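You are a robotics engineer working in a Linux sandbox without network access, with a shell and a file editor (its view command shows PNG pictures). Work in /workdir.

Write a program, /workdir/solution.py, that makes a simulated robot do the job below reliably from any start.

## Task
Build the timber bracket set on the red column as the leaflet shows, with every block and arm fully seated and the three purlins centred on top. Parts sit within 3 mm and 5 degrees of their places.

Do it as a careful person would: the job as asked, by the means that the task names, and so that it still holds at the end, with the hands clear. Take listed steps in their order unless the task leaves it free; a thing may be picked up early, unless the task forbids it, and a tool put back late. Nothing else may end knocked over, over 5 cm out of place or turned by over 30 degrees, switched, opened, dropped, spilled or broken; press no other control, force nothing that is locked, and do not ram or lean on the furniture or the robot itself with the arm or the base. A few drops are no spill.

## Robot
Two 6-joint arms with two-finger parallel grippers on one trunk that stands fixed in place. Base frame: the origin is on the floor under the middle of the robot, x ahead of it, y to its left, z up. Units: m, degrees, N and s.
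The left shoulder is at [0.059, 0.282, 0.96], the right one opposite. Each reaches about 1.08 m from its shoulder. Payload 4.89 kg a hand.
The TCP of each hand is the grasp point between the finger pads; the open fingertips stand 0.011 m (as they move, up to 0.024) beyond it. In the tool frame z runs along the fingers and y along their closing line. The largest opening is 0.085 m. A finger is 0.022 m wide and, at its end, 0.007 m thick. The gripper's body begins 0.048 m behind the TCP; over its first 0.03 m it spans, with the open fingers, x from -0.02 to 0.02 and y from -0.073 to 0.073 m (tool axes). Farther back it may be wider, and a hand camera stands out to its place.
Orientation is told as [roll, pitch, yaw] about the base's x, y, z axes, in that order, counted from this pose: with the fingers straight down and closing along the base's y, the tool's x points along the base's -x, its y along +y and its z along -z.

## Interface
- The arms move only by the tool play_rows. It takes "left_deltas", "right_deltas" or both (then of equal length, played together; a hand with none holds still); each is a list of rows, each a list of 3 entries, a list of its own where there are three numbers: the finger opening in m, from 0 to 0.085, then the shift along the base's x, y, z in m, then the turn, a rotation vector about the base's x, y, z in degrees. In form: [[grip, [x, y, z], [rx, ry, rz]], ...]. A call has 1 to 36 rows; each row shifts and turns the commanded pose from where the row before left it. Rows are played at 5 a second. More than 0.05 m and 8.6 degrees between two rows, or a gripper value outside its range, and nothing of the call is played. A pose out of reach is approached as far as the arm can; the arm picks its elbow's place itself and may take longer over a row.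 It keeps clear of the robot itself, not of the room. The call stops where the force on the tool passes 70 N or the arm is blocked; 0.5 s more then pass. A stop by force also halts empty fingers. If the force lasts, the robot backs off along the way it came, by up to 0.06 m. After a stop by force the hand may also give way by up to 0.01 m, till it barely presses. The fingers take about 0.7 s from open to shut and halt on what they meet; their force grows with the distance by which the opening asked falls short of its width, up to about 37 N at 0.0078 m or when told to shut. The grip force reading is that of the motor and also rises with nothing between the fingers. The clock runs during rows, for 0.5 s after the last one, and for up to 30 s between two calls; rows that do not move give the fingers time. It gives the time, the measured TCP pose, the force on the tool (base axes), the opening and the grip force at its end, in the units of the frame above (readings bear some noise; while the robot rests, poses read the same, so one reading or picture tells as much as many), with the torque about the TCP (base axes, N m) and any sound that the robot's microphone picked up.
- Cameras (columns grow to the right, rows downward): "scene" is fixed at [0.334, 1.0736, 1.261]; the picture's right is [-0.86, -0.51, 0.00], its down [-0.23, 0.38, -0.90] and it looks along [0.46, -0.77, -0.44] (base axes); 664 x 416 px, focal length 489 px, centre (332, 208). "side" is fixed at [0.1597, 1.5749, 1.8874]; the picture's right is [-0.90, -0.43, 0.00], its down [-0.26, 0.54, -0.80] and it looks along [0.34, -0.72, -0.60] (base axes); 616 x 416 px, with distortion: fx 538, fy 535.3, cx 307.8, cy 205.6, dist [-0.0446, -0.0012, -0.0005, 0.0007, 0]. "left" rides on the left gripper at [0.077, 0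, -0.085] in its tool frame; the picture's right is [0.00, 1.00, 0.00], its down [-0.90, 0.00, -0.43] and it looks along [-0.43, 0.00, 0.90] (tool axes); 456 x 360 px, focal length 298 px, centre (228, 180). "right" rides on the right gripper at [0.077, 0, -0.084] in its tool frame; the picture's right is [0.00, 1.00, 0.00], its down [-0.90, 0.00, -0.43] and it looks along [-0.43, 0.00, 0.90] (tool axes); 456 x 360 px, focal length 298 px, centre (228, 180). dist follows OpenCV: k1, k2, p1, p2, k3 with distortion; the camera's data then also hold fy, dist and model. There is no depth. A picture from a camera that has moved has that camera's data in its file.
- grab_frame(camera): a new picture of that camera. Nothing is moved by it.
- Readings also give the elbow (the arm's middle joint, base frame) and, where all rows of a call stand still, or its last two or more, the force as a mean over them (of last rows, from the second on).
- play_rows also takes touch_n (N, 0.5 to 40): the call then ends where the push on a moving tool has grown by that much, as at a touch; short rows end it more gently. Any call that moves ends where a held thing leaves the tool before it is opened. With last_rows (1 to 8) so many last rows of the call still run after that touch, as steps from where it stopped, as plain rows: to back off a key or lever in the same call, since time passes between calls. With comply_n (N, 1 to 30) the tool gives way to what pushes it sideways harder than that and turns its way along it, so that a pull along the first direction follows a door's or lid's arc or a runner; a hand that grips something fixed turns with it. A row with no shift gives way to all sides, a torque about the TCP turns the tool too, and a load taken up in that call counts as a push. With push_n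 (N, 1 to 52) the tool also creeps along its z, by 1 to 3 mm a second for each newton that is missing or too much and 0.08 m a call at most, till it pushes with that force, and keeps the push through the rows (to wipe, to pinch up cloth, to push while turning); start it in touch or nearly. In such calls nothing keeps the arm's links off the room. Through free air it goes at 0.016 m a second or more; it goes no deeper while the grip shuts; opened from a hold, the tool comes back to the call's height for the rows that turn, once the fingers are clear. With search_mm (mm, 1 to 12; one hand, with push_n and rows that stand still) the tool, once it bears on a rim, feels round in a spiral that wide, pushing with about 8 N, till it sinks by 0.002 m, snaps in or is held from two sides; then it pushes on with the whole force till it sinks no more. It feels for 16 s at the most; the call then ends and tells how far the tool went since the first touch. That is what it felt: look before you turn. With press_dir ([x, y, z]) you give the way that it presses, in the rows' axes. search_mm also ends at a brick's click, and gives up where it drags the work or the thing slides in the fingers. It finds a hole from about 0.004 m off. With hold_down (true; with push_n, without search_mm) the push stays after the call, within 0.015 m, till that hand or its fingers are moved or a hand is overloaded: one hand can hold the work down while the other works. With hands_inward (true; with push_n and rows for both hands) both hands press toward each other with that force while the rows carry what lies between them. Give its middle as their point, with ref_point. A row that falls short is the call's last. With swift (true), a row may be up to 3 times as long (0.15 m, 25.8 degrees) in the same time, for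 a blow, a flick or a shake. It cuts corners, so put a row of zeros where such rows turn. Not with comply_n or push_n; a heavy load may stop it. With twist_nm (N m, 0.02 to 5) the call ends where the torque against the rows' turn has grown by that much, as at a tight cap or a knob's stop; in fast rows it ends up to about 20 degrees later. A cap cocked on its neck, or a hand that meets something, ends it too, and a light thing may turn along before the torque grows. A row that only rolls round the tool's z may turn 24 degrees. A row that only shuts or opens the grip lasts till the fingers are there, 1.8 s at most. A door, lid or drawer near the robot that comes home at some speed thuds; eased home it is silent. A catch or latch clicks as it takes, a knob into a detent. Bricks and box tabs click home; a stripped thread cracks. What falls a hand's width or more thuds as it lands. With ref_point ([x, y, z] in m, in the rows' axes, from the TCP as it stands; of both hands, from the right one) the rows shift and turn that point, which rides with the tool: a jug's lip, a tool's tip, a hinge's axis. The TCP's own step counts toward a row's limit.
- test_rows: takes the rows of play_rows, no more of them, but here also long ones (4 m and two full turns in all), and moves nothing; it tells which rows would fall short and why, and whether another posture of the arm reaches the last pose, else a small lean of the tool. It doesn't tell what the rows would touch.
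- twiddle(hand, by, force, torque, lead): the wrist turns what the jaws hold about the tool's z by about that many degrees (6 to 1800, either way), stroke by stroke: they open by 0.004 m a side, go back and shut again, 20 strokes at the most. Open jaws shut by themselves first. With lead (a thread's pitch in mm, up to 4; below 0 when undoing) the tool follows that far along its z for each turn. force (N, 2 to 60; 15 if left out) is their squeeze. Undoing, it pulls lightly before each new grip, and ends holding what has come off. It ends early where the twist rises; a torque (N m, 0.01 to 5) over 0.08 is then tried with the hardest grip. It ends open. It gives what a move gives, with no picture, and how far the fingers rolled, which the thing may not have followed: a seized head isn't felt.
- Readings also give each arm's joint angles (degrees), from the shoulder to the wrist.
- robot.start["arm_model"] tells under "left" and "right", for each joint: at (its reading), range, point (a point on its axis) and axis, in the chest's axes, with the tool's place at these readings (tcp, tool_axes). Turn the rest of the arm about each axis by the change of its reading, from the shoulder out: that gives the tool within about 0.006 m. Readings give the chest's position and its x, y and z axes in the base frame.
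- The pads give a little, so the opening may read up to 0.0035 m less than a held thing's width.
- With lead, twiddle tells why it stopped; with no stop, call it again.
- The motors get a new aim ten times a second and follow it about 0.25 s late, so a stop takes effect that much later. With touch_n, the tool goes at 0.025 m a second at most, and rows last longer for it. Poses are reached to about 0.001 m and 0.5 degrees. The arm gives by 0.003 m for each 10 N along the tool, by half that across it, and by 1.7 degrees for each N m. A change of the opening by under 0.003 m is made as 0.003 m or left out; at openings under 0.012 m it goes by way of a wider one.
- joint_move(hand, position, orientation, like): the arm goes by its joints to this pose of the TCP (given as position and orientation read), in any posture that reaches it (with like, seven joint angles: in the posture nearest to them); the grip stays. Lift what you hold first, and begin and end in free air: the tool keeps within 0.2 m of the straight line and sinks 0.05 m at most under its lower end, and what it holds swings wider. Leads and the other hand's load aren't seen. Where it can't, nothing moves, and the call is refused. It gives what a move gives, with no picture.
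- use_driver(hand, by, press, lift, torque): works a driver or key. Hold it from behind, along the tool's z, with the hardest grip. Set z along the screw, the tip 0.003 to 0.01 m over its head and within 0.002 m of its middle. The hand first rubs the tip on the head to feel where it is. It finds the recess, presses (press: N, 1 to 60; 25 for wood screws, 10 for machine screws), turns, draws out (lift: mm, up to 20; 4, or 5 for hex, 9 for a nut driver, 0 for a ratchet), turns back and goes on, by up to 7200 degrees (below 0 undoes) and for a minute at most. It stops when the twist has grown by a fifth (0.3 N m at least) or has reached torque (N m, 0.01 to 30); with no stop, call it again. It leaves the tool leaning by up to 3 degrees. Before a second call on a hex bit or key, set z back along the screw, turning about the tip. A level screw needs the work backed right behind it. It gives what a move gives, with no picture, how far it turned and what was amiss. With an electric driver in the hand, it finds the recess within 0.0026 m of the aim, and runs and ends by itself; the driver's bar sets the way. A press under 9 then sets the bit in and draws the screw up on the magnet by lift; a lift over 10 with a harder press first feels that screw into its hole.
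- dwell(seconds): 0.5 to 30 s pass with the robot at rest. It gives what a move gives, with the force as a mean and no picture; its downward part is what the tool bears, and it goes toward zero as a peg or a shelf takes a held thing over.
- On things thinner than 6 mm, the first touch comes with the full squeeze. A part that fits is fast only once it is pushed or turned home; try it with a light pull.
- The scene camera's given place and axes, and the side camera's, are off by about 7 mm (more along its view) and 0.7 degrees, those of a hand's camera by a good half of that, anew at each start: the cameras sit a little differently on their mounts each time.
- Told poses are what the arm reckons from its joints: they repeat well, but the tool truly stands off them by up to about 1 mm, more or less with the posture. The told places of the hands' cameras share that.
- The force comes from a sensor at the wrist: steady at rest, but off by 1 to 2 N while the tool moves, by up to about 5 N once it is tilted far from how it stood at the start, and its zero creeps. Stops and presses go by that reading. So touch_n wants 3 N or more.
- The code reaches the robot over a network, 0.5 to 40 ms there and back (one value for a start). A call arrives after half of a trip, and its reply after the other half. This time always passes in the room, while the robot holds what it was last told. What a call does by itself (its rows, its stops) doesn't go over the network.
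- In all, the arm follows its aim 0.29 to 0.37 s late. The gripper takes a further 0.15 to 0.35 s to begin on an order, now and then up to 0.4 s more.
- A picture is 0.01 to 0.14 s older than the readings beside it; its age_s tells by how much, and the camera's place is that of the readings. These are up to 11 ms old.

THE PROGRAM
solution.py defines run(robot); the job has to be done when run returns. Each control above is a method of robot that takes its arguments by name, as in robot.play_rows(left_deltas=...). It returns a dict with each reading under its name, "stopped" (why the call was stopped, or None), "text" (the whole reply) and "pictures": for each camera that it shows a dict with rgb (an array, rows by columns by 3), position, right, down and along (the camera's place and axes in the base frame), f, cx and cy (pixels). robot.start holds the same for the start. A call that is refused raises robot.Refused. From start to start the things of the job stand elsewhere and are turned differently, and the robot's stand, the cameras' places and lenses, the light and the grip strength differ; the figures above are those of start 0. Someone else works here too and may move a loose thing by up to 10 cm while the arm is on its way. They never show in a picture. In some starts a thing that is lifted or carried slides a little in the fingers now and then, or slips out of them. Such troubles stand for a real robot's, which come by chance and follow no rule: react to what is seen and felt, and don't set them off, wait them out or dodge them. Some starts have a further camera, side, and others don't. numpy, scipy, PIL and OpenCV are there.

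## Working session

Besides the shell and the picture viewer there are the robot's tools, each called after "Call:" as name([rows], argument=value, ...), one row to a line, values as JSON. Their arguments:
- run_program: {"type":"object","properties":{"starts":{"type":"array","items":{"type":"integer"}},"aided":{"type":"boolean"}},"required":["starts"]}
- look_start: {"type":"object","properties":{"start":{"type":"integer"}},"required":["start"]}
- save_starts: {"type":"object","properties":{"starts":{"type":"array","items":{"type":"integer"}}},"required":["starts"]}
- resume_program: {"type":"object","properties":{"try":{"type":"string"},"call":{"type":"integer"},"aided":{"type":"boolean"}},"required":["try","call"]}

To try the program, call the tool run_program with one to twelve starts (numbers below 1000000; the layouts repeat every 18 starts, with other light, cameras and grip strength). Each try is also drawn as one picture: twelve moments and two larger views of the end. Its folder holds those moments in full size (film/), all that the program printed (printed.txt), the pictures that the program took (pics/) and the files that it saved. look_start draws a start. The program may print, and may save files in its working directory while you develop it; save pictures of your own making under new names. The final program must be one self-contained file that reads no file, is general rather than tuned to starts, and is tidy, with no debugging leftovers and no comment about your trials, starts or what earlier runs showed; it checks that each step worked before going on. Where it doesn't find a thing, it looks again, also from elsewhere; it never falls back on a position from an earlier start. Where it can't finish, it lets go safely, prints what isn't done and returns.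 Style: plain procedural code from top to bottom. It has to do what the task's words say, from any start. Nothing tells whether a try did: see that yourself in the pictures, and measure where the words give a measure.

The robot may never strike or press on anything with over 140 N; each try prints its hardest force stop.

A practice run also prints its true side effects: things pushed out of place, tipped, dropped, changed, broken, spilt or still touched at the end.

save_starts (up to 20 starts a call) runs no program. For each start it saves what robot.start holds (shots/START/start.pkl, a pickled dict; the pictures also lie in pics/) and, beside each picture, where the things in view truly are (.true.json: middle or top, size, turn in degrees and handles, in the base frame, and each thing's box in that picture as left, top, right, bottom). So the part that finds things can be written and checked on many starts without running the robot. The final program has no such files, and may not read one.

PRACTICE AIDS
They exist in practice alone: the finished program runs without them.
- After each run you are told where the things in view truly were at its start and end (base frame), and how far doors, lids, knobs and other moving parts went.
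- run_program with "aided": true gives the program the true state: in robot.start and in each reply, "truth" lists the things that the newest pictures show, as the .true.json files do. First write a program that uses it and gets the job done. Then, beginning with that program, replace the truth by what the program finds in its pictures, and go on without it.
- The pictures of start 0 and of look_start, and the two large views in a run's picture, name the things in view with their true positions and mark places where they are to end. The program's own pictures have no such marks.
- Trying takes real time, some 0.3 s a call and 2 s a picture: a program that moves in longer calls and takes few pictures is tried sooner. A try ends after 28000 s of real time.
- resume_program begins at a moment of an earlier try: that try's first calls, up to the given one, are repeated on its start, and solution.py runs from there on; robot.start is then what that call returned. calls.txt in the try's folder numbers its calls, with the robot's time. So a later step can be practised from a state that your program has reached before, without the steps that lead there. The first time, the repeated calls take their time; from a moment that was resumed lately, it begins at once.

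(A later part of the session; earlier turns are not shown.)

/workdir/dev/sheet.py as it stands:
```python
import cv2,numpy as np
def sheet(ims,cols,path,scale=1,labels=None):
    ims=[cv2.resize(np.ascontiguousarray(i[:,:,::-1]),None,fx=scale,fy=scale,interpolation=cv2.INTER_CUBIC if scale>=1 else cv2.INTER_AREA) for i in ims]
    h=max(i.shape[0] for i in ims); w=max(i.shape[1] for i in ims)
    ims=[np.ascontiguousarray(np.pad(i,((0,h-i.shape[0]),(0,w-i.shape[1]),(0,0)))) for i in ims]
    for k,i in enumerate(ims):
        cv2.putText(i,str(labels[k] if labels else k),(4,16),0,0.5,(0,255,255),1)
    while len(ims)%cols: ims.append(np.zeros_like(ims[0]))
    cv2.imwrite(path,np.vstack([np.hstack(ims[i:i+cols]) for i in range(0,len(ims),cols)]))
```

```bash
cd /workdir; cat dev/src/e.py | head -420
```

```text
# ---------------------------------------------------------------- looking about

def sweep(hand, spots):
    """Pictures straight down on these spots of the bench, from well above everything."""
    make_way_for(hand)
    views = []
    for spot in spots:
        travel(hand, viewpoint(hand, np.array([*spot, world.bench]), 370, 160, 25), 85)
        views.append(snapshot(hand))
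    return views


def sweep_bench():
    views = []
    for hand, rows in (("left", (200, 390, 580, 770)), ("right", (20, -170, -360))):
        views += sweep(hand, [(700, y) for y in rows] + [(920, y) for y in rows[::-1]])
    return views


def circle(hand, height):
    """Leads a camera round the column, and stops at four places."""
    make_way_for(hand)
    for twist, tilt in ((90, 10), (0, -12), (-80, 10), (-150, 25)):
        travel(hand, viewpoint(hand, world.column.pose[:3, 3] + [0, 0, height], 250, twist, tilt), 85)
        yield


def explore():
    """Finds the column, calibrates both cameras on it, finds the parts and charts the bench."""
    overview = sweep_bench()
    balance_colours(overview)
    find_column(overview)
    adjust(overview)
    find_parts(overview, fallen=False)
    chart_bench(overview)
    adjust([snapshot(hand) for hand in ("right", "left") for _ in circle(hand, 30)] + overview)
    search(overview)
    chart_bench(overview)


def support_of(thing, fits):
    """How well these fits bear a thing out; 1 if it was not in sight."""
    mine = [found for found in fits if found.thing is thing]
    return np.average([f.support for f in mine], weights=[f.size for f in mine]) if mine else 1


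def search(views):
    """Gives up the loose parts that these views do not bear out, and looks in them for all that is lost."""
    fits = []
    for view in views:
        fresh = measure(view)
        learn([found for found in fresh if found.support > 0.7 and found.surprise < 25])
        fits += fresh
    for thing in things("loose"):
        if support_of(thing, fits) < 0.7:
            thing.state = "lost"
    find_parts(views, fallen=True)


def look_for_lost():
    """Looks round the places where parts were last known, and then over the whole bench."""
    for thing in things("lost"):
        if thing.state == "lost" and thing.pose[0, 3] > 0:
            x, y, _ = thing.pose[:3, 3]
            search(sweep("left" if y > 100 else "right",
                         [(x + dx, y + dy) for dx, dy in ((-90, -70), (-90, 70), (50, 70), (50, -70))]))
    if things("lost"):
        search(sweep_bench())


# ---------------------------------------------------------------- taking and leaving parts

def grip(hand, grasp):
    """Shuts the fingers, and tells whether they hold the part by its width."""
    play(hand, [tcp(hand)], 0)
    return abs(opening_of(hand) - grasp.width) < 4


def pick(thing, plan):
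    hand, opening, tool = plan.hand, plan.opening, plan.grip @ plan.grasp.tool
    make_way_for(hand)
    travel(hand, raised(thing.pose @ tool, LIFT), opening)
    fits = look(hand)
    if not seen(thing, fits) or support_of(thing, fits) < 0.7:
        thing.state = "lost"
        raise Trouble(f"a {thing.kind} is not where it was")
    shift(hand, difference(raised(thing.pose @ tool, LIFT - 6), tool_of(hand)), opening)
    if shift(hand, difference(thing.pose @ tool, tool_of(hand)), opening, touch_n=6) or not grip(hand, plan.grasp):
        play(hand, [tcp(hand)], opening)
        shift(hand, [0, 0, LIFT, 0, 0, 0], opening)
        thing.state = "lost"
        raise Trouble(f"the fingers missed a {thing.kind}")
    thing.pose = thing.pose @ plan.grip
    note_held(thing, hand, plan.grasp)
    carry(thing, [0, 0, LIFT, 0, 0, 0])


def check_held(thing):
    if opening_of(thing.hand) < 8:
        note_standing(thing, "lost", pose_of(thing), ON_BENCH)
        raise Trouble(f"a {thing.kind} slipped out of the fingers")


def check_seen(thing):
    if not seen(thing, look(thing.hand)):
        raise Trouble(f"the {thing.kind} has shifted in the fingers")


def carry(thing, change, **options):
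    """Shifts the hand that holds a part; gives why it was stopped, or None."""
    stopped = shift(thing.hand, change, 0, **options)
    check_held(thing)
    return stopped


def way_to(thing, pose):
    """The change of the hand that takes a held part to a pose."""
    return difference(pose @ inverse(thing.pose), tool_of(thing.hand))


def bring(thing, pose):
    try:
        travel(thing.hand, pose @ inverse(thing.pose), 0)
    finally:
        check_held(thing)


def can_leave(thing, pose):
    """Whether the hand can let a part go at this pose, as it now sits in the fingers."""
    tool, points = pose @ inverse(thing.pose), np.vstack([obstacles(), overhangs()])
    return strain(thing.hand, tool) < 1.1 and clearance(thing.hand, tool, thing.grasp.width + 7, points) > 0.5


def let_go(thing, state, pose, doubt):
    hand, opening = thing.hand, thing.grasp.width + 7
    play(hand, [tcp(hand)], opening)
    note_standing(thing, state, pose, doubt)
    shift(hand, [0, 0, LIFT / 2, 0, 0, 0], opening, stride=4, still=0)
    shift(hand, [0, 0, LIFT / 2, 0, 0, 0], opening)


def set_down(thing, pose):
    """Lowers a held part till it touches the bench. It then counts as lost, so that it is found anew."""
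    bring(thing, raised(pose, LIFT))
    look(thing.hand)
    carry(thing, way_to(thing, raised(pose, LIFT - 8)))
    carry(thing, [0, 0, 7 - LIFT, 0, 0, 0], stride=3, touch_n=3)
    let_go(thing, "lost", pose, ON_BENCH)


def put_away(thing):
    """Sets a held part down on free bench, upright if the grasp allows."""
    for lie in lies_of(thing.kind):
        for spot, twin in product(islice(free_spots(thing, lie), 0, 150, 5), likenesses(thing.kind)):
            if (spot @ twin @ inverse(thing.pose))[2, 2] < -0.55 and can_leave(thing, spot @ twin):
                return set_down(thing, spot @ twin)
    raise Trouble(f"there is no room for the {thing.kind}")


def move_aside(thing, seat, lie=np.eye(3)):
    """Puts a part on free bench, from where a hand takes it with ease to its seat. Tells whether it could."""
    skew = next((skew for skew in (0, 20, -20, 35, -35) if plan_move(thing, thing.pose, None, skew=skew)), None)
    ease = plan_move(thing, None, seat).cost + 1.5
    for spot in islice(free_spots(thing, lie), 0, 0 if skew is None else 200, 5):
        plan = (seat is None or plan_move(thing, spot, seat, ease)) and plan_move(thing, thing.pose, spot, skew=skew)
        if plan:
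            pick(thing, plan)
            set_down(thing, plan.goal)
            return True
    return False


# ---------------------------------------------------------------- righting a fallen part

def is_upright(thing):
    return "purlin" in thing.kind or thing.pose[2, 2] > 0.85


def meeting(thing, taker):
    """A grasp for the other hand on a held part's upper side, and the pose of the part at which both hands can meet."""
    giver, points = inverse(thing.pose), obstacles()
    fingers = apply(giver, np.vstack([lattice(low, high) for low, high in gripper_boxes(thing.grasp.width + 16)]))
    ways = []
    for grasp, twin in product(grasps_of(thing.kind), likenesses(thing.kind)):
        tool = twin @ grasp.tool
        if tool[2, 2] < -0.8 and tool[:3, 2] @ giver[:3, 2] > -0.4:
            gap = gap_between(gripper_boxes(grasp.width + 20), apply(inverse(tool), fingers))
            ways += [(grasp.cost + (30 - gap) / 4, grasp, twin)] if gap > 12 else []
    spots = list(islice(free_spots(thing), 0, 400, 12))
    for (_, grasp, twin), spot, yaw in product(sorted(ways, key=lambda way: way[0])[:6], spots, (0, 30, -30, 60, -60)):
        one, two = giver[:3, 2], (twin @ grasp.tool)[:3, 2]
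        up, across = -unit(one + two), SIDE[taker] * unit(one - two)
        pose = frame(turn(z=yaw) @ np.array([np.cross(across, up), across, up]), spot[:3, 3] + [0, 0, 130])
        tools = (thing.hand, pose @ giver), (taker, pose @ twin @ grasp.tool)
        if all(strain(hand, tool @ back) < 0.5 and clearance(hand, tool @ back, 50, points) > 20
               for hand, tool in tools for back in (np.eye(4), frame(place=(0, 0, -100)))):
            return grasp, twin, pose
    raise Trouble(f"the hands cannot pass the {thing.kind}")


def pass_over(thing):
    """Passes a held part to the other hand, which takes it from its upper side."""
    giver, taker = thing.hand, other_hand(thing.hand)
    grasp, twin, pose = meeting(thing, taker)
    back, opening, loose = frame(place=(0, 0, -100)), grasp.width + 20, thing.grasp.width + 16
    bring(thing, pose)
    check_seen(thing)
    tool = pose_of(thing) @ twin @ grasp.tool
    travel(taker, tool @ back, opening)
    stopped = play(taker, [tool @ frame(place=(0, 0, -30))], opening) or play(taker, [tool], opening, touch_n=6)
    if stopped or not grip(taker, grasp):
        play(taker, [tcp(taker)], opening)
        play(taker, [tool @ back], opening)
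        make_way_for(giver)
        check_held(thing)
        raise Trouble(f"the {taker} hand missed the {thing.kind}")
    play(giver, [tcp(giver)], loose)
    note_standing(thing, "loose", pose_of(thing) @ twin, spread_of(2, 2, 2, 1, 1, 1))
    note_held(thing, taker, grasp)
    play(giver, [tcp(giver) @ back], loose, stride=15)
    make_way_for(taker)


def set_upright(thing):
    """Turns a block over by the wrist, at most a quarter turn at a time, and a long part from hand to hand."""
    if "block" in thing.kind:
        lies = lies_of(thing.kind)[:1] if thing.pose[2, 2] > -0.5 else [turn(x=90), turn(y=90)]
        if not any(move_aside(thing, None, lie) for lie in lies):
            raise Trouble(f"a fallen {thing.kind} cannot be turned over")
        return
    plan = plan_move(thing, thing.pose, None)
    if not plan:
        raise Trouble(f"a fallen {thing.kind} is out of reach")
    pick(thing, plan)
    pass_over(thing)
    put_away(thing)


# ---------------------------------------------------------------- joining

def drawn_seat(step):
    """A step's place, as the leaflet has it."""
    return world.column.pose @ frame(turn(z=step[4]), step[1:4])


def nearest_twin(kind, pose, goal):
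    """Of the poses that look like this one, the nearest to the goal."""
    return min((pose @ twin for twin in likenesses(kind)), key=lambda twin: np.abs(twin - goal)[:3, :3].max())


def misfit(thing):
    """The change from a built part's drawn seat to its pose."""
    seat = drawn_seat(thing.step)
    return difference(nearest_twin(thing.kind, thing.pose, seat), seat)


def is_seated(thing):
    off = misfit(thing)
    return abs(off[2]) < 1.5 and np.hypot(*off[3:5]) < 2.5 and abs(off[5]) < 4 and np.hypot(*off[:2]) < 3


def true_seat(step):
    """Where a step's part fits the parts under it as they stand, the corners of those joints, and how far they sag."""
    seat, local = drawn_seat(step), inverse(drawn_seat(step))
    rows, wanted, corners, sag = [], [], [], 0
    for other in things("fixed", "built"):
        drawn = drawn_seat(other.step) if other.state == "built" else other.pose
        offset = local @ nearest_twin(other.kind, other.pose, drawn) @ inverse(drawn) @ seat
        theirs, model = apply(local @ drawn, MODELS[other.kind].corners), MODELS[step[0]]
        low, high = np.maximum(model.low, theirs.min(0)), np.minimum(model.high, theirs.max(0))
        if (high - low > 1).all():
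            joint = box(*np.c_[low, high].ravel())
            shifts = apply(offset, joint) - joint
            for axis in (1,) if other.kind == "bearing block" else (0, 1):
                rows += [[1 - axis, axis, (axis * x - (1 - axis) * y) * RAD] for x, y, _ in joint]
                wanted += list(shifts[:, axis])
            corners.append(joint)
            sag = max(sag, abs(shifts[:, 2].mean()))
    x, y, yaw = np.linalg.lstsq(np.vstack([rows, np.diag([0.1, 0.1, 0.4])]), np.r_[wanted, 0, 0, 0], rcond=None)[0]
    return SimpleNamespace(pose=seat @ frame(turn(z=yaw), (x, y, 0)), joint=np.vstack(corners), sag=sag)


def loosen_stack():
    """Allows for the loose stack having turned or shifted as a whole, and each of its parts a little by itself."""
    whole = np.zeros((len(world.doubt), 6))
    for thing in things("built"):
        whole[thing.entry] = lever(thing.pose, raised(world.column.pose, 60))
        world.doubt[thing.entry, thing.entry] += spread_of(0.1, 0.1, 0.03, 0.03, 0.03, 0.15)
    world.doubt += whole @ spread_of(0.15, 0.15, 0, 0.05, 0.05, 0.3) @ whole.T


def level_stack():
    """Takes it that the built parts rest level on each other, till a picture says otherwise."""
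    info, fits = spread_of(0, 0, 5, 7, 7, 0), []
    for thing in things("built"):
        rows = np.zeros((6, len(world.doubt)))
        rows[:, thing.entry], rows[:, world.column.entry] = np.eye(6), -np.eye(6)
        fits.append(SimpleNamespace(rows=rows, info=info, pull=-info @ misfit(thing)))
    learn(fits)


def line_up(thing, step, twin):
    """Brings a held part to rest just over its joint. The arm moves in coarse steps, so it lands anew till it is exact."""
    hand = thing.hand
    for attempt in range(25):
        seat = true_seat(step)
        if not can_leave(thing, seat.pose @ twin):
            raise Trouble(f"the {thing.kind} has slid too far in the fingers")
        over = raised(seat.pose, step[5] + 3)
        error = apply(over, seat.joint) - apply(pose_of(thing) @ inverse(twin), seat.joint)
        if attempt and np.abs(error[:, :2]).max() < 0.14 + 0.012 * attempt and np.ptp(error[:, 2]) < 0.8 \
                and abs(error[:, 2].mean()) < 1.5:
            return
        change = way_to(thing, over @ twin)
        goal = moved(tcp(hand), change * (0.6 if attempt > 2 and np.abs(change).max() < 1 else 1))
        top = within_reach(hand, moved(goal, np.array([0, 0, 30, 0, 0, -6 * np.sign(posture(hand, goal).twist)])))
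        play(hand, [top, top, goal], 0)
        check_held(thing)
        check_seen(thing)
    raise Trouble(f"the {thing.kind} could not be lined up")


def lower(thing, step, twin):
    """Lowers a lined-up part past each rim of its joint. Tells whether it went home without bearing on the stack."""
    rims = (30, 15, 9) if step[5] == 30 else (step[5],)
    for stage, height in enumerate([rim - 2.5 for rim in rims] + [0.6]):
        seat = true_seat(step)
        change = way_to(thing, raised(seat.pose, height) @ twin)
        stopped = carry(thing, change if stage else change * [0, 0, 1, 0, 0, 0], stride=2, touch_n=4)
        loosen_stack()
        check_seen(thing)
        if stopped and way_to(thing, seat.pose @ twin)[2] < -1.5 or true_seat(step).sag > seat.sag + 1:
            return False
    return True


def square_up(thing, step, twin):
    """Eases a seated part, and the loose stack with it, back toward the drawn place."""
    goal, corners = raised(drawn_seat(step), 0.6) @ twin, MODELS[thing.kind].corners
    drift = np.abs(apply(goal, corners) - apply(pose_of(thing), corners))[:, :2].max()
    if drift > 0.8:
        carry(thing, way_to(thing, goal) * min(1, 1.2 / drift), touch_n=3)
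        loosen_stack()
        check_seen(thing)


def insert(thing, step, goal):
    twin = inverse(drawn_seat(step)) @ nearest_twin(thing.kind, drawn_seat(step), goal)
    for attempt in range(5):
        level_stack()
        clear = raised(true_seat(step).pose, step[5] + 33) @ twin
        if attempt:
            carry(thing, way_to(thing, clear) * [0, 0, 1, 0, 0, 0], stride=4)
        else:
            bring(thing, clear)
        check_seen(thing)
        line_up(thing, step, twin)
        if lower(thing, step, twin):
            break
    else:
        carry(thing, [0, 0, LIFT, 0, 0, 0], stride=4)
        raise Trouble(f"the {thing.kind} does not go in")
    square_up(thing, step, twin)
    thing.step, landed = step, pose_of(thing) @ inverse(twin)
    let_go(thing, "built", frame(turn(z=yaw_of(landed)), [*landed[:2, 3], drawn_seat(step)[2, 3]]),
           spread_of(0.4, 0.4, 0.1, 0.1, 0.1, 0.6))
    loosen_stack()
    if not seen(thing, look(thing.hand)):
        thing.state = "lost"
    elif not is_seated(thing):
        thing.state = "loose"
    if thing.state != "built":
        raise Trouble(f"the {thing.kind} did not stay in its seat")


def advance(step):
    """Makes the next move toward a step: clears the way, rights or fetches a part, or sets it in."""
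    seat, kind = drawn_seat(step), step[0]
    coming = np.vstack([apply(raised(seat, -drop), MODELS[kind].body) for drop in (0, LIFT / 2, LIFT)])
    for other in things("loose"):
        if not is_upright(other):
            return set_upright(other)
        if other.kind != kind and np.linalg.norm(other.pose[:2, 3] - seat[:2, 3]) < 280:
            if not plan_move(other, other.pose, None, 7, coming=coming) and move_aside(other, None):
                return
    ready = sorted((t for t in things("loose") if t.kind == kind), key=lambda t: np.linalg.norm(t.pose[:2, 3] - seat[:2, 3]))
    for thing in ready:
        plan = plan_move(thing, thing.pose, seat, plan_move(thing, None, seat).cost + 4)
        if not plan and move_aside(thing, seat):
            return
        if plan := plan or plan_move(thing, thing.pose, seat):
            pick(thing, plan)
            return insert(thing, step, plan.goal)
    raise Trouble(f"no {kind} is within reach" if ready else f"no {kind} was found")


def inspect():
    """Looks at the set from all round. A part that is gone counts as lost, a purlin off its middle as loose."""
    hand = "left" if world.column.pose[1, 3] > 0 else "right"
    loosen_stack()
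    level_stack()
    purlins = [thing for thing in things("built") if "purlin" in thing.kind]
    for thing in purlins:
        along = np.r_[thing.pose[:3, 0], 0, 0, 0]
        world.doubt[thing.entry, thing.entry] += 5 ** 2 * np.outer(along, along)
    fits = [found for _ in circle(hand, 150) for found in look(hand)]
    for thing in things("built"):
        if support_of(thing, fits) < 0.5:
            thing.state = "lost"
    for thing in purlins:
        if thing.state == "built" and not (is_seated(thing) and abs(misfit(thing)[:3] @ thing.pose[:3, 0]) < 1.5):
            thing.state = "loose"


def open_steps():
    return [step for step in STEPS if step not in [thing.step for thing in things("built")]]
```

```bash
cd /workdir; sed -n 420,444p dev/src/e.py; cat dev/src/z.py
```

```text
def run(robot):
    begin(robot)
    troubles = 0
    for _ in range(70):
        try:
            if things("held"):
                put_away(things("held")[0])
            elif world.column.state == "lost":
                explore()
            else:
                if things("lost"):
                    look_for_lost()
                advance(open_steps()[0])
            if not open_steps():
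                inspect()
        except (Trouble, robot.Refused) as trouble:
            print(trouble)
            troubles += 1
        if troubles > 8 or not open_steps():
            break
    for hand in SIDE:
        make_way_for(hand)
    for step in open_steps():
        print("not done:", step)


# ---- DEV LOGGING
import sys, pickle, time, os
np.set_printoptions(precision=2, suppress=True, linewidth=220)
_log = open("dev.txt", "w"); _n = [0]; _calls = [0]; os.makedirs("ov", exist_ok=True); _stat = dict(line=0, fail=0, reloc=0)
def say(*a): print("[%d %.0f]" % (_calls[0], world.reply.get("clock", 0)), *a, file=_log, flush=True)
def draw(view, scale=2):
    im = cv2.resize(np.clip(view.image * 1.25, 0, 255).astype(np.uint8), None, fx=scale, fy=scale, interpolation=cv2.INTER_CUBIC)
    cam = camera_of(view)
    shown = [(t.kind, inverse(cam) @ pose_of(t)) for t in world.things if t.state != "lost" and (t.state != "held" or t.hand == view.hand)]
    for o in outlines_of(view, shown) if shown else []:
        for p in o.spots:
            x, y = np.round((p + .5) * scale - .5).astype(int); im[y:y + 2, x:x + 2] = (0, 255, 255)
    return im
_o = dict(globals())
def state(small=False):
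    return {k: v for k, v in vars(world).items() if k not in ("robot", "view", "png") + (("free", "rise") if small else ())} | {"reply": {k: v for k, v in world.reply.items() if k != "pictures"}}
def view_of(hand, picture):
    pickle.dump((hand, picture | {"rgb": cv2.imencode(".png", picture["rgb"])[1]}, state(True)), open("ov/%03d.pkl" % _n[0], "wb"))
    return _o["view_of"](hand, picture)
def snapshot(hand):
    _calls[0] += 1; _n[0] += 1; world.view = _o["snapshot"](hand); world.view.n = _n[0]; return world.view
def dump(name): pickle.dump(state(), open(name, "wb"))
def look(hand):
    fits = _o["look"](hand)
    f = sys._getframe(1); f = f.f_back if f.f_code.co_name == "check_seen" else f
    _stat["line"] += f.f_code.co_name == "line_up"
    say("look", _n[0], f.f_code.co_name, "sway", world.arms[hand].sway)
    for x in fits:
        if x.thing.state == "held" or x.support < .75 or x.surprise > 15:
            say("     %-9s %-5s sup %.2f size %3.0f surp %5.1f" % (x.thing.kind[:9], x.thing.state, x.support, x.size, x.surprise), x.change)
    t = world.arms[hand].held
    if t is not None and getattr(world, "cur", None) and t.kind == world.cur[0]:
        seat = true_seat(world.cur)
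        say("   held", difference(t.pose, inverse(t.grasp.tool))[::2], "%.1f" % difference(t.pose, inverse(t.grasp.tool))[4], "off seat", difference(nearest_twin(t.kind, pose_of(t), seat.pose), seat.pose), "sag %.2f" % seat.sag)
    cv2.imwrite("ov/%03d.jpg" % _n[0], draw(world.view)[..., ::-1], [1, 85])
    return fits
def relocate(view, found, fits):
    before = found.thing.pose; r = _o["relocate"](view, found, fits)
    if r: _stat["reloc"] += 1; say("RELOCATE", found.thing.kind, found.thing.state, "sup %.2f" % found.support, difference(found.thing.pose, before))
    return r
def play(hand, poses, opening, **options):
    robot = world.robot
    class Counting:
        def play_rows(self, **k): _calls[0] += 1; return robot.play_rows(**k)
    world.robot = Counting()
    try: r = _o["play"](hand, poses, opening, **options)
    finally: world.robot = robot
    f = sys._getframe(1)
    while f.f_code.co_name in ("shift", "carry", "travel"): f = f.f_back
    say("play", hand, f.f_code.co_name, len(poses), tcp(hand)[:3, 3], "err", np.abs(difference(poses[-1], tcp(hand))).max().round(1), "F", np.array(world.reply[hand + "_wrist_force"]), "w %.1f" % opening_of(hand), r or "")
    return r
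def desc(p):
    g = p.grasp.tool; tip = g[:3, 3] + fingertip(p.grasp.width) * g[:3, 2]
    return '%s t%d o%d h%d c%.1f open %d' % (p.hand, round(np.arctan2(-g[0, 2], -g[2, 2]) / RAD), round(tip[0]), tip[2], p.cost, p.opening)
def pick(thing, plan):
    say("PICK", sys._getframe(1).f_code.co_name, thing.kind, thing.pose[:3, 3], desc(plan)); return _o["pick"](thing, plan)
def lower(*a):
    r = _o["lower"](*a)
    if not r: _stat["fail"] += 1; say("LOWER FAILED")
    return r
def advance(step):
    world.cur = step; dump("w%04d.pkl" % _calls[0]); say("STEP", STEPS.index(step), step)
    return _o["advance"](step)
def search(views):
    lost = things("lost"); before = {id(t): t.pose for t in world.things}; _o["search"](views)
    for t in world.things:
        if any(t is l for l in lost) or t.state == "lost" or np.abs(t.pose - before[id(t)]).max() > 3: say("SEARCH", t.kind, t.state, t.pose[:3, 3], t.pose[2, :3], "was", before[id(t)][:3, 3])
    if len(views) < 8:
        for v in views: cv2.imwrite("ov/%03d.jpg" % v.n, draw(v)[..., ::-1], [1, 85])
class Trouble(Exception):
    def __init__(self, *a): super().__init__(*a); say("TROUBLE", *a)
def explore():
    _o["explore"](); say("explored", world.column.pose[:3, 3], missing_kinds())
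def run(robot):
    try: _o["run"](robot)
    finally:
        dump("wend.pkl")
        for t in things("built"): say("END", t.kind, misfit(t))
        print("built", len(things("built")), "pictures", _n[0], _stat)
```

```bash
cd /workdir; cat dev/src/d.py
```

```text
# ---------------------------------------------------------------- reach and clearance

LIFT = 42  # how far a hand comes straight down to a part, and rises with it


def shoulder_of(hand):
    return np.array([60, 420 * SIDE[hand], 960.0])


def posture(hand, tool):
    """The arm's azimuth, the wrist's twist, the stretch from shoulder to wrist, and points along the arm."""
    shoulder, wrist = shoulder_of(hand), tool[:3, 3] - 242.1 * tool[:3, 2]
    x, y, _ = wrist - shoulder
    azimuth = np.arctan2(y, x) + SIDE[hand] * np.arcsin(133.3 / max(np.hypot(x, y), 134))
    across = np.array([-np.sin(azimuth), np.cos(azimuth), 0])
    link = unit(np.cross(tool[:3, 2], across))
    forearm = wrist - 99.7 * link + SIDE[hand] * 133.3 * across
    stretch, along = np.linalg.norm(forearm - shoulder), unit(forearm - shoulder)
    part = (425 ** 2 - 392.2 ** 2 + stretch ** 2) / (2 * stretch)
    elbow = shoulder + part * along + np.sqrt(max(425 ** 2 - part ** 2, 0)) * np.cross(along, across)
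    points = [wrist + 70 * tool[:3, 2], wrist, wrist - 99.7 * link, *np.linspace(forearm, elbow, 6)]
    return SimpleNamespace(azimuth=azimuth / RAD, stretch=stretch, points=np.array(points),
                           twist=np.arctan2(-link @ tool[:3, 1], -link @ tool[:3, 0]) / RAD)


def strain(hand, tool):
    """How near a pose is to the arm's limits: 0 well within them, 1 at them."""
    arm = posture(hand, tool)
    return max(0, (arm.stretch - 770) / 38, (abs(arm.twist) - 160) / 12)


def obstacles(leaving=None):
    return np.vstack([np.zeros(3)] + [apply(t.pose, MODELS[t.kind].body) for t in standing() if t is not leaving])


def overhangs():
    """The built parts, drawn downward: a hand that is clear of these can rise a little way."""
    tops = [apply(t.pose, MODELS[t.kind].body[::2]) for t in things("built")]
    return np.vstack([np.zeros(3)] + [top - [0, 0, drop] for top in tops for drop in (LIFT / 2, LIFT)])


def corners_of(boxes):
    return np.where(box(0, 1, 0, 1, 0, 1) > 0, boxes[:, 1:], boxes[:, :1]).reshape(-1, 3)


def gap_between(boxes, points):
    """How far points stay from boxes, up to 30 mm."""
    near = points[((points > boxes[:, 0].min(0) - 30) & (points < boxes[:, 1].max(0) + 30)).all(1), None]
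    return np.maximum(boxes[:, 0] - near, near - boxes[:, 1]).max(-1).min(initial=30)


def height_over_bench(points):
    return (points[:, 2] - world.bench - world.rise[cell_of(points)]).min()


def gap_to(boxes, pose, points):
    """How far boxes, given in the frame pose, stay from points and from the bench with all that is charted."""
    return min(gap_between(boxes, apply(inverse(pose), points)), height_over_bench(apply(pose, corners_of(boxes))))


def clearance(hand, tool, opening, points):
    arm = posture(hand, tool).points
    return min(gap_to(gripper_boxes(opening), tool, points), cdist(arm, points[::5]).min() - 60,
               height_over_bench(arm) - 85)


def bounds_of(thing):
    return np.array([[MODELS[thing.kind].low, MODELS[thing.kind].high]])


# ---------------------------------------------------------------- moving

def play(hand, poses, opening, stride=48, still=3, **options):
    """Leads the tool through poses and lets it settle. Gives why it was stopped, or None."""
    poses, rows = [tcp(hand), *poses] + poses[-1:] * still, []
    for step in map(difference, poses[1:], poses):
        count = int(max(np.linalg.norm(step[:3]) / stride, np.linalg.norm(step[3:]) / 8.4)) + 1
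        rows += count * [[float(opening) / 1000, (step[:3] / count / 1000).tolist(), (step[3:] / count).tolist()]]
    for first in range(0, len(rows), 36):
        world.reply = world.robot.play_rows(**{hand + "_deltas": rows[first:first + 36]}, **options)
        if world.reply["stopped"]:
            return world.reply["stopped"]
    return None


def shift(hand, change, opening, **options):
    return play(hand, [moved(tcp(hand), np.array(change, float))], opening, **options)


def heading(hand, tool):
    """The tool's yaw, counted on as the wrist winds."""
    arm = posture(hand, tool)
    wound = arm.azimuth + arm.twist
    return wound + wrap(np.arctan2(-tool[0, 1], tool[1, 1]) / RAD - wound)


def leg(hand, start, end):
    """Poses along a straight way, half a row apart; the wrist turns the way that its range allows."""
    first, last = heading(hand, start), heading(hand, end)
    upright = turn(z=-first) @ start[:3, :3]
    lean = Rotation.from_matrix(turn(z=-last) @ end[:3, :3] @ upright.T).as_rotvec()
    count = 2 + 2 * int(max(np.linalg.norm(end[:3, 3] - start[:3, 3]) / 45,
                            np.hypot(last - first, 1.4 * np.linalg.norm(lean) / RAD) / 8))
    return [frame(turn(z=first + part * (last - first)) @ cv2.Rodrigues(part * lean)[0] @ upright,
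                  start[:3, 3] + part * (end[:3, 3] - start[:3, 3])) for part in np.arange(1, count + 1) / count]


def drawn_in(hand, tool, distance):
    return frame(tool[:3, :3], tool[:3, 3] + distance * unit((shoulder_of(hand) - tool[:3, 3]) * [1, 1, 0]))


def within_reach(hand, tool, stretch=810):
    """The pose, drawn toward the shoulder as far as the arm's length asks."""
    while (excess := posture(hand, tool).stretch - stretch) > 0.5:
        tool = drawn_in(hand, tool, excess)
    return tool


def route(hand, goal, opening):
    """The lowest and shortest way to a pose that is within reach and clear of everything."""
    start, points, load = tcp(hand), obstacles(), world.arms[hand].held

    def gap(tool):
        room = clearance(hand, tool, opening, points)
        return min(room, gap_to(bounds_of(load), tool @ load.pose, points)) if load else room

    def is_free(tool):
        aside = [room + 0.2 * np.linalg.norm(np.delete(difference(tool, end), 2)) for end, room in ends]
        return gap(tool) >= min(18 if load else 14, *aside)

    def legs_between(corners):
        """The legs from corner to corner, or None where they are not free."""
        corners = [within_reach(hand, tool, 812) for tool in corners]
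        legs = []
        for a, b in zip(corners, corners[1:]) if all(map(is_free, corners)) else []:
            legs += [] if np.allclose(a, b) else [[within_reach(hand, tool, 812) for tool in leg(hand, a, b)]]
        return legs if all(is_free(tool) for poses in legs for tool in poses) else None

    def way_out(end):
        """The nearest pose beside an end of the way from which the hand can rise."""
        besides = (frame(place=turn(z=angle) @ [distance, 0, 0]) @ end
                   for distance in (0, 20, 45, 80, 130) for angle in range(0, 360, 45 if distance else 360))
        return next((tool for tool in besides if legs_between([end, tool, raised(tool, 170)])), end)

    if np.abs(difference(goal, start)).max() < 3:
        return [goal]
    ends = [(end, min(gap(end) - 1.5, 6)) for end in (start, goal)]
    first, last = way_out(start), way_out(goal)
    ways = product((0, 30, 60, 110, 170, 240), (0, 30, 60, 110, 170, 240), (0, 70, 160), (0, 70, 160))
    for rise, fall, back, ahead in sorted(ways, key=lambda way: np.dot(way, (1.1, 1, 1.5, 1.5))):
        one, two = raised(first, rise), raised(last, fall)
        legs = legs_between([start, first, one, drawn_in(hand, one, back), drawn_in(hand, two, ahead), two, last, goal])
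        if legs:
            return [tool for poses in legs for tool in poses[1::2] + poses[-1:]]
    raise Trouble("there is no free way")


def travel(hand, goal, opening):
    stopped = play(hand, route(hand, goal, opening), opening)
    if stopped:
        raise Trouble(f"the {hand} arm was stopped: {stopped}")


def rest_pose(hand):
    return frame(turn(z=20 * SIDE[hand]) @ DOWN, (480, 480 * SIDE[hand], world.bench + 320))


def other_hand(hand):
    return "left" if hand == "right" else "right"


def make_way_for(hand):
    """Parks the other arm."""
    other = other_hand(hand)
    if np.linalg.norm(tcp(other)[:3, 3] - rest_pose(other)[:3, 3]) > 30:
        travel(other, rest_pose(other), 85)


def viewpoint(hand, spot, distance, twist, tilt):
    """The tool pose whose camera looks at a spot, drawn toward the shoulder as far as the reach asks."""
    x, y, _ = spot - shoulder_of(hand)
    axes = turn(y=tilt, z=np.arctan2(y, x) / RAD + SIDE[hand] * (10 + twist)) @ DOWN
    return within_reach(hand, frame(axes, spot - axes @ apply(world.arms[hand].eye, np.array([0, 0, distance]))), 800)


# ---------------------------------------------------------------- choosing a grasp

def grasps_from_above(kind, stance, extra):
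    """Grasps across a part that is turned to this stance, as tool poses in the part's own frame."""
    model, grasps = MODELS[kind], []
    ends = np.array([model.low, np.minimum(model.high, [999, 999, 30 if "arm" in kind else 999])]) @ stance.T
    low, high = ends.min(0), ends.max(0)
    width, base = round(high[1] - low[1]), frame(stance.T) @ frame(place=[*(low + high)[:2] / 2, low[2]])
    tip = fingertip(width)
    pad = np.array([[x, width / 2 - 0.4, tip - z] for x in np.arange(-10, 11, 2.5) for z in np.arange(1, 35, 1.5)])
    offsets = (0, 14, -14, 24, -24, 33, -33, 44, -44, 60, -60) if high[0] > 50 else (0, 4, -4)
    for tilt, offset, height in product(range(-48, 49, 6), offsets, (4, 8, 12, 18)):
        axes = turn(y=tilt) @ DOWN
        tool = base @ frame(axes, [offset, 0, height + 11 * abs(np.sin(tilt * RAD))] - tip * axes[:, 2])
        touching = [side[inside(model, side)] for side in (apply(tool, pad), apply(tool, pad * [1, -1, 1]))]
        area = 3.75 * min(map(len, touching))
        if area >= 70 and gap_between(gripper_boxes(width + 1), apply(inverse(tool), model.body)) > 0:
            off = apply(inverse(base), touching[0])[:, 0].mean()
            cost = abs(tilt - 18) / 12 + max(0, abs(tilt) - 30) / 6 + max(0, 260 - area) / 60 + abs(off) / 16 + (off < -5)
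            grasps.append(SimpleNamespace(tool=tool, width=width, cost=cost + extra))
    return grasps


@cache
def grasps_of(kind):
    """All grasps of a part, however it may lie, the best first."""
    stances = [(np.eye(3), 0)] + ([] if "purlin" in kind else [(turn(x=180), 0)])
    if kind == "bearing block":
        stances += [(turn(z=90), 1.5), (turn(x=180, z=90), 1.5)]
    if "arm" in kind or kind == "beam":
        stances += [(turn(x=90), 0)]
    return sorted((grasp for stance in stances for grasp in grasps_from_above(kind, *stance)), key=lambda grasp: grasp.cost)


def effort(hand, tool, openings, points):
    """What speaks against standing at a grasp with one of these openings, and the opening to take."""
    if tool[2, 2] > -0.55 or abs(tool[2, 1]) > 0.2 or (load := max(strain(hand, tool), strain(hand, raised(tool, LIFT)))) > 1:
        return np.inf, None
    costs = [3 * load + 0.4 * k + (max(0, 6 - gap) / 2 if gap > 1.5 else np.inf)
             for k, gap in enumerate(clearance(hand, tool, opening, points) for opening in openings)]
    return min(costs), openings[np.argmin(costs)]


def plan_move(thing, start, goal, limit=20, skew=0, coming=np.zeros((0, 3))):
    """The best hand and grasp to carry a part from start to goal, or None; either may be left open.

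    With a skew the fingers come at the part askew, and turn it by that angle as they shut.
    """
    points, best = np.vstack([obstacles(thing), overhangs(), coming]), None
    turned = None if start is None else moved(start, np.array([0, 0, 0, 0, 0, skew]))
    around = np.vstack([points, apply(start, MODELS[thing.kind].body)]) if skew else points
    if skew and gap_between(bounds_of(thing), apply(inverse(turned), points)) < 5:
        return None

    def easiest(pose, openings, points):
        ways = [(*effort(hand, pose @ twin @ grasp.tool, openings, points), pose @ twin)
                for twin in likenesses(thing.kind) if pose is not None]
        return min(ways, key=lambda way: way[0], default=(0, None, None))

    for grasp, hand in product(grasps_of(thing.kind), SIDE):
        if grasp.cost >= limit:
            break
        put_cost, _, end = easiest(goal, [grasp.width + 7], points)
        if grasp.cost + put_cost < limit:
            cost, opening, taken = easiest(turned, [85] if skew else [grasp.width + 16, grasp.width + 8], around)
            if grasp.cost + put_cost + cost < limit:
                limit = grasp.cost + put_cost + cost
                best = SimpleNamespace(cost=limit, hand=hand, grasp=grasp, opening=opening, goal=end,
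                                       grip=None if start is None else inverse(start) @ taken)
    return best


def free_spots(thing, lie=np.eye(3)):
    """Poses on free bench that the finished set will not overhang, the handiest first."""
    points, centre = obstacles(thing), world.column.pose[:2, 3]
    near = (pose_of(thing)[:2, 3] + centre) / 2 - [120, 0]
    places = GRID[::12, ::12][world.free[::12, ::12]]
    places = places[np.linalg.norm(places - centre, axis=1) > 190]
    room = cv2.erode(world.free.astype(np.uint8), np.ones((13, 13))) > 0
    for place in sorted(places, key=lambda place: np.linalg.norm(place - near)):
        for yaw in (0, 45, 90, 135):
            pose = resting(thing.kind, turn(z=yaw) @ lie, place)
            if room[cell_of(apply(pose, MODELS[thing.kind].body))].all() \
                    and gap_between(bounds_of(thing), apply(inverse(pose), points)) > 22:
                yield pose
```

```bash
cd /workdir; cat dev/src/c.py; cat dev/off.py dev/forces.py
```

```text
# ---------------------------------------------------------------- finding the parts

CELL = 2.5
GRID = np.stack(np.meshgrid(np.arange(450, 1300, CELL), np.arange(-700, 1050, CELL), indexing="ij"), -1)


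def hues(image):
    red, green, blue = np.moveaxis(np.log(image + 4), -1, 0)
    return np.stack([red - green, blue - green])


def balance_colours(views):
    """Takes the bench, which fills most of these pictures, as each camera's colour reference."""
    for hand, arm in world.arms.items():
        hue = hues(np.vstack([view.image[:200:3, ::3] for view in views if view.hand == hand]))
        arm.tint = np.median(hue[:, hue[0] < np.median(hue[0])], axis=1)


def colours(view):
    """Per pixel: whether it is in plain sight, and shows bench, wood, red paint or orange wood."""
    if view.colours is None:
        rays = np.stack(np.meshgrid(*(np.arange(0, n, 4) + 1.5 for n in view.size)), -1)
        points = 999 * np.dstack([(rays - view.centre) / view.f, np.ones(rays.shape[:2])]).reshape(-1, 3)
        tall = [(t.kind, inverse(camera_of(view)) @ t.pose) for t in things("fixed", "built")]
        blockers = blockers_in(view, tall)
        covered = [cv2.dilate(hidden(view, points, some).reshape(rays.shape[:2]).astype(np.uint8), np.ones((n, n)))
                   for some, n in ((blockers[:1], 9), (blockers[1:], 3))]
        clear = cv2.resize(sum(covered), tuple(view.size)) == 0
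        red, blue = hues(view.image) - world.arms[view.hand].tint[:, None, None]
        bench = (red < 0.17) & (red + blue < 0.19)
        wood = ~bench & ((red - blue > 0.21) | (view.image[..., 0] > 235))
        classes = [clear, bench, wood, (red > 0.68) & (blue > -0.08), (red > 0.66) & (blue < -0.08)]
        view.colours = (np.dstack(classes) & clear[..., None]).astype(np.uint8)
    return view.colours


def plan_view(views, height, every=1):
    """For the grid's cells at this height: how many views see them, and in which colours."""
    cells = GRID[::every, ::every]
    points, total = np.dstack([cells, np.full(cells.shape[:2], height)]), 0
    for view in views:
        spots = pixels(view, apply(inverse(camera_of(view)), points)).astype(np.float32)
        total = total + cv2.remap(colours(view), spots, None, cv2.INTER_NEAREST)
    bench, wood, paint, orange = np.moveaxis(total[..., 1:] / np.maximum(total[..., :1], 1), -1, 0)
    return SimpleNamespace(seen=total[..., 0], bench=bench, wood=wood, paint=paint, orange=orange)


def patches(mask, least):
    """The connected patches of a mask with at least so many cells, as masks, largest first."""
    count, labels, stats, _ = cv2.connectedComponentsWithStats(mask.astype(np.uint8), connectivity=4)
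    return [labels == k for k in 1 + np.argsort(-stats[1:, 4]) if stats[k, 4] >= least]


def resting(kind, rotation, place):
    """The pose of a part that lies on the bench, so turned, with its middle over place."""
    corners = MODELS[kind].corners @ rotation.T
    middle = rotation @ (MODELS[kind].low + MODELS[kind].high) / 2
    return frame(rotation, [place[0] - middle[0], place[1] - middle[1], world.bench - corners[:, 2].min()])


def best_guess(views, guesses, leeway=2):
    """Of these (kind, pose) guesses the one whose edges fit best in the nearest views, refined."""
    place = np.mean([pose[:3, 3] for _, pose in guesses], axis=0)
    others = [t for t in standing() if np.linalg.norm(t.pose[:3, 3] - place) < 250]
    views = [v for v in views if np.linalg.norm(camera_of(v)[:2, 3] - place[:2]) < 330]
    views = sorted(views, key=lambda view: -outline_of(view, *guesses[0], others).span.sum())[:3]
    ranked = []
    for kind, pose in guesses:
        seen = [(view, outline) for view in views if (outline := outline_of(view, kind, pose, others)).span.sum() > 15]
        if seen:
            ranked.append((np.mean([best_shift(view, outline, 2 * leeway)[1] for view, outline in seen]), kind, pose, seen))
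    results = []
    for _, kind, pose, seen in sorted(ranked, key=lambda entry: -entry[0])[:6]:
        fits = [fit(view, outline, pose, spread_of(leeway, leeway, 0, 0, 0, 5)) for view, outline in seen]
        sizes = [found.size for found in fits]
        support = np.average([found.support for found in fits], weights=sizes)
        results.append(SimpleNamespace(kind=kind, support=support, merit=(support - 0.6) * sum(sizes),
                                       pose=moved(pose, np.average([f.change for f in fits], axis=0, weights=sizes))))
    return max(results, key=lambda result: result.merit, default=None)


def find_column(views):
    """Finds the bench's height, at which the views agree most on the wood, and the red column."""
    heights, agreed = np.arange(640, 860, 8), []
    for height in heights:
        top = plan_view(views, height, 4)
        agreed.append(((top.wood > 0.8) & (top.seen > 1)).sum() / (1 + ((top.wood > 0) & (top.bench > 0)).sum()))
    near, agreed = np.abs(heights - heights[np.argmax(agreed)]) <= 16, np.array(agreed)
    world.bench = np.average(heights[near], weights=agreed[near] - agreed[near].min()) - 13
    top = plan_view(views, world.bench + 40)
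    for patch in patches((top.paint > 0.5) & (top.seen > 1), 100)[:3]:
        place = GRID[patch].mean(0)
        found = best_guess(views, [("column", resting("column", turn(z=yaw), place)) for yaw in range(-45, 45, 5)], 4)
        if found and found.support > 0.4:
            return note_standing(world.column, "fixed", found.pose, ON_BENCH)
    raise Trouble("the red column was not found")


def footprints(patch, top, sizes):
    """For each (length, width) the rectangle that covers a patch best: (merit, middle, yaw)."""
    cells = np.argwhere(patch)
    middle, size = (cells.min(0) + cells.max(0)) / 2, int(np.linalg.norm(np.ptp(cells, axis=0))) + 12
    wood = top.wood * cv2.dilate(patch.astype(np.uint8), np.ones((5, 5)))
    layers, best = np.dstack([wood, top.bench]).astype(np.float32), {}
    for yaw in np.arange(0, 180, 1.5 if size > 45 else 7.5):
        axes = turn(z=yaw)[:2, :2]
        corner = middle - axes @ [size / 2, size / 2]
        square = cv2.warpAffine(layers, np.c_[axes, corner][::-1], (size, size), flags=cv2.WARP_INVERSE_MAP | 1)
        for length, width in sizes:
            span = np.round([length / CELL, width / CELL]).astype(int)
            inner, outer = (cv2.boxFilter(square, -1, tuple(span + grow), normalize=False,
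                                          borderType=cv2.BORDER_CONSTANT) for grow in (0, 8))
            ring = (span + 8).prod() - span.prod()
            merit = 3 * inner[..., 0] - 2 * span.prod() - 0.3 * (outer - inner)[..., 0]
            merit[outer[..., 1] < 0.25 * ring] = 0
            at = np.array(np.unravel_index(merit.argmax(), merit.shape))[::-1] - (1 - span % 2) / 2
            if merit.max() > best.get((length, width), (0.3 * span.prod(),))[0]:
                best[length, width] = merit.max(), GRID[0, 0] + CELL * (corner + axes @ at), yaw
    return best


def covers(thing, margin):
    """The grid's cells under a thing."""
    model, local = MODELS[thing.kind], apply(thing.pose, MODELS[thing.kind].corners)[:, :2]
    hull = cv2.convexHull(np.round((local - GRID[0, 0])[:, ::-1] / CELL).astype(np.int32))
    mask = cv2.fillConvexPoly(np.zeros(GRID.shape[:2], np.uint8), hull, 1)
    return cv2.dilate(mask, np.ones((2 * int(margin / CELL) + 1,) * 2)) > 0


def missing_kinds():
    return sorted({thing.kind for thing in things("lost")})


def identify(views, top, patch, fallen):
    """The missing part that explains a patch of wood best, or None."""
    orange = top.orange[patch].mean() > 0.3
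    options = [(kind, lie, tuple(np.ptp(MODELS[kind].corners @ lie.T, axis=0)[:2].round()))
               for kind in missing_kinds() if orange == (kind == "cross slotted block")
               for lie in lies_of(kind)[:None if fallen else 1]]
    covering, guesses = footprints(patch, top, {size for _, _, size in options}), []
    for kind, lie, size in options:
        if size in covering and covering[size][0] > 0.7 * max(c[0] for c in covering.values()):
            _, place, yaw = covering[size]
            yaws = range(0, 180 if lie[2, 2] > 0.9 else 360, 180 if size[0] > 100 else 15)
            guesses += [(kind, resting(kind, turn(z=yaw + more) @ lie, place)) for more in yaws]
    return best_guess(views, guesses) if guesses else None


def find_parts(views, fallen):
    """Adds the missing parts that these views show on the bench: upright, or with fallen in any way."""
    top = plan_view(views, world.bench + 13)
    wood = (top.wood > 0.8) & (top.seen > 0)
    for thing in things("loose"):
        wood &= ~covers(thing, 5)
    wood = cv2.morphologyEx(wood.astype(np.uint8), cv2.MORPH_OPEN, np.ones((3, 3)))
    waiting, named = [patch for patch in patches(wood, 60) if patch.sum() < 5000], []
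    while missing_kinds():
        waiting += [patch for patch, found in named if found.kind not in missing_kinds()]
        named = [(patch, found) for patch, found in named if found.kind in missing_kinds()]
        named += [(patch, found) for patch in waiting if (found := identify(views, top, patch, fallen))]
        named.sort(key=lambda entry: entry[1].support)
        if not named or named[-1][1].support < 0.7:
            return
        patch, found = named.pop()
        thing = next(thing for thing in things("lost") if thing.kind == found.kind)
        note_standing(thing, "loose", found.pose, ON_BENCH)
        waiting = patches(patch & ~covers(thing, 5), 60)


def adjust(views):
    """Fits the cameras' mounts and all things to these views, twice over so that first errors do not stick."""
    for slack in (3, 1):
        doubt_all()
        for view in views:
            learn([found for found in measure(view, slack) if found.support > 0.6])
    for view in views:
        view.colours = None


def chart_bench(views):
    """Notes the free bench. Whatever else stands on it counts as a slope that rises like the leaflet."""
    top = plan_view(views, world.bench)
    free = top.bench > 0.2
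    for thing in standing():
        free |= covers(thing, 10)
    free = cv2.morphologyEx(free.astype(np.uint8), cv2.MORPH_CLOSE, np.ones((5, 5)))
    world.free = cv2.morphologyEx(free, cv2.MORPH_OPEN, np.ones((9, 9))) > 0
    row = np.arange(len(GRID))[:, None]
    last = np.maximum.accumulate(np.where(world.free, row, -1))
    rise = np.where((last < 0) | world.free, 0, np.minimum(10 + 1.3 * CELL * (row - last), 260))
    world.rise = cv2.dilate(rise, np.ones((3, 3)))


def cell_of(points):
    cells = np.clip(np.round((points[..., :2] - GRID[0, 0]) / CELL).astype(int), 0, np.array(GRID.shape[:2]) - 1)
    return cells[..., 0], cells[..., 1]
import pickle,glob,json,time,sys
for f in 'abcd': exec(compile(open(f'/workdir/dev/src/{f}.py').read(),f+'.py','exec'))
from sheet import sheet
np.set_printoptions(precision=2,suppress=True,linewidth=200)
def load(s):
    d=glob.glob(f'/workdir/runs/0[01][09]_start{s}')[0]
    log=pickle.load(open(d+'/log.pkl','rb'))
    begin(SimpleNamespace(start=pickle.load(open(f'/workdir/shots/{s}/start.pkl','rb'))))
    vs=[]
    for tag,hand,T,pic in log:
        world.reply={hand+'_position':T[:3,3]/1000,hand+'_orientation':Rotation.from_matrix(T[:3,:3]@DOWN).as_euler('xyz',degrees=True),hand+'_grip_width':.085}
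        v=view_of(hand,pic); v.tag=tag; v.rgb=pic['rgb']; vs.append(v)
    return vs
def draw(view,things=None,scale=2,held=True):
    im=cv2.resize(np.clip(view.image,0,255).astype(np.uint8),None,fx=scale,fy=scale,interpolation=cv2.INTER_CUBIC)
    cam=camera_of(view)
    things=world.things if things is None else things
    shown=[(t.kind,inverse(cam)@pose_of(t,cam)) for t in things]
    for o in outlines_of(view,shown):
        for p in o.spots[::2]:
            x,y=np.round((p+.5)*scale-.5).astype(int); im[y,x]=(0,255,255)
    return im
def plan_pic(vs):
    top=plan_view(vs,world.bench+13)
    im=(np.dstack([top.wood,top.bench*.4+top.wood*.6,top.orange])*255).astype(np.uint8)
    im=cv2.resize(im,None,fx=2,fy=2,interpolation=cv2.INTER_NEAREST)
    for t in world.things:
        c=apply(t.pose,MODELS[t.kind].corners)[:,:2]
        h=cv2.convexHull(np.round(((c-GRID[0,0])[:,::-1]/CELL+.25)*2).astype(np.int32))
        cv2.polylines(im,[h],True,(255,0,0),1)
        cv2.putText(im,t.kind[:7]+' %.2f'%getattr(t,'sup',0),tuple(h[0,0].tolist()),0,.35,(255,255,255),1)
    return im

def restore(s):
    vars(world).update(pickle.load(open(f'/workdir/dev/w{s}.pkl','rb')))
def shot(run,n):
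    hand,pic,st=pickle.load(open(f'/workdir/runs/{run}/ov/{n:03d}.pkl','rb')); vars(world).update(st)
    pic['rgb']=cv2.imdecode(pic['rgb'],1); return view_of(hand,pic)
import re,sys,glob,collections,numpy as np
np.set_printoptions(precision=1,suppress=True,linewidth=200)
D=collections.defaultdict(list)
for f in sorted(glob.glob(f'/workdir/runs/{sys.argv[1]}_start*/dev.txt')):
    st=None; first=False
    for l in open(f):
        if m:=re.search(r'STEP (\d+)',l): st=int(m[1]); first=True; cur=None
        if 'LOWER FAILED' in l: first=False
        if m:=re.search(r'play (\w+) (\w+) \d+ \[(.*?)\] err \S+ F \[(.*?)\]',l):
            F=np.array(m[4].split(),float); P=np.array(m[3].split(),float)
            if m[2]=='line_up': F0,P0=F,P; cur=None
            if m[2]=='lower' and first:
                if cur is None: cur=[]; D[st].append((m[1][0],cur))
                cur.append(np.r_[F-F0,(P-P0)[:2]])
for st in sorted(D):
    a=np.array([c[0] for h,c in D[st]]); b=np.array([c[-1] for h,c in D[st]])
    print(st,''.join(h for h,c in D[st]),'first F',a.mean(0)[:3],'sd',a.std(0)[:3],'| last F',b.mean(0)[:3],'sd',b.std(0)[:3],'| d',a.mean(0)[3:],a.std(0)[3:])
```

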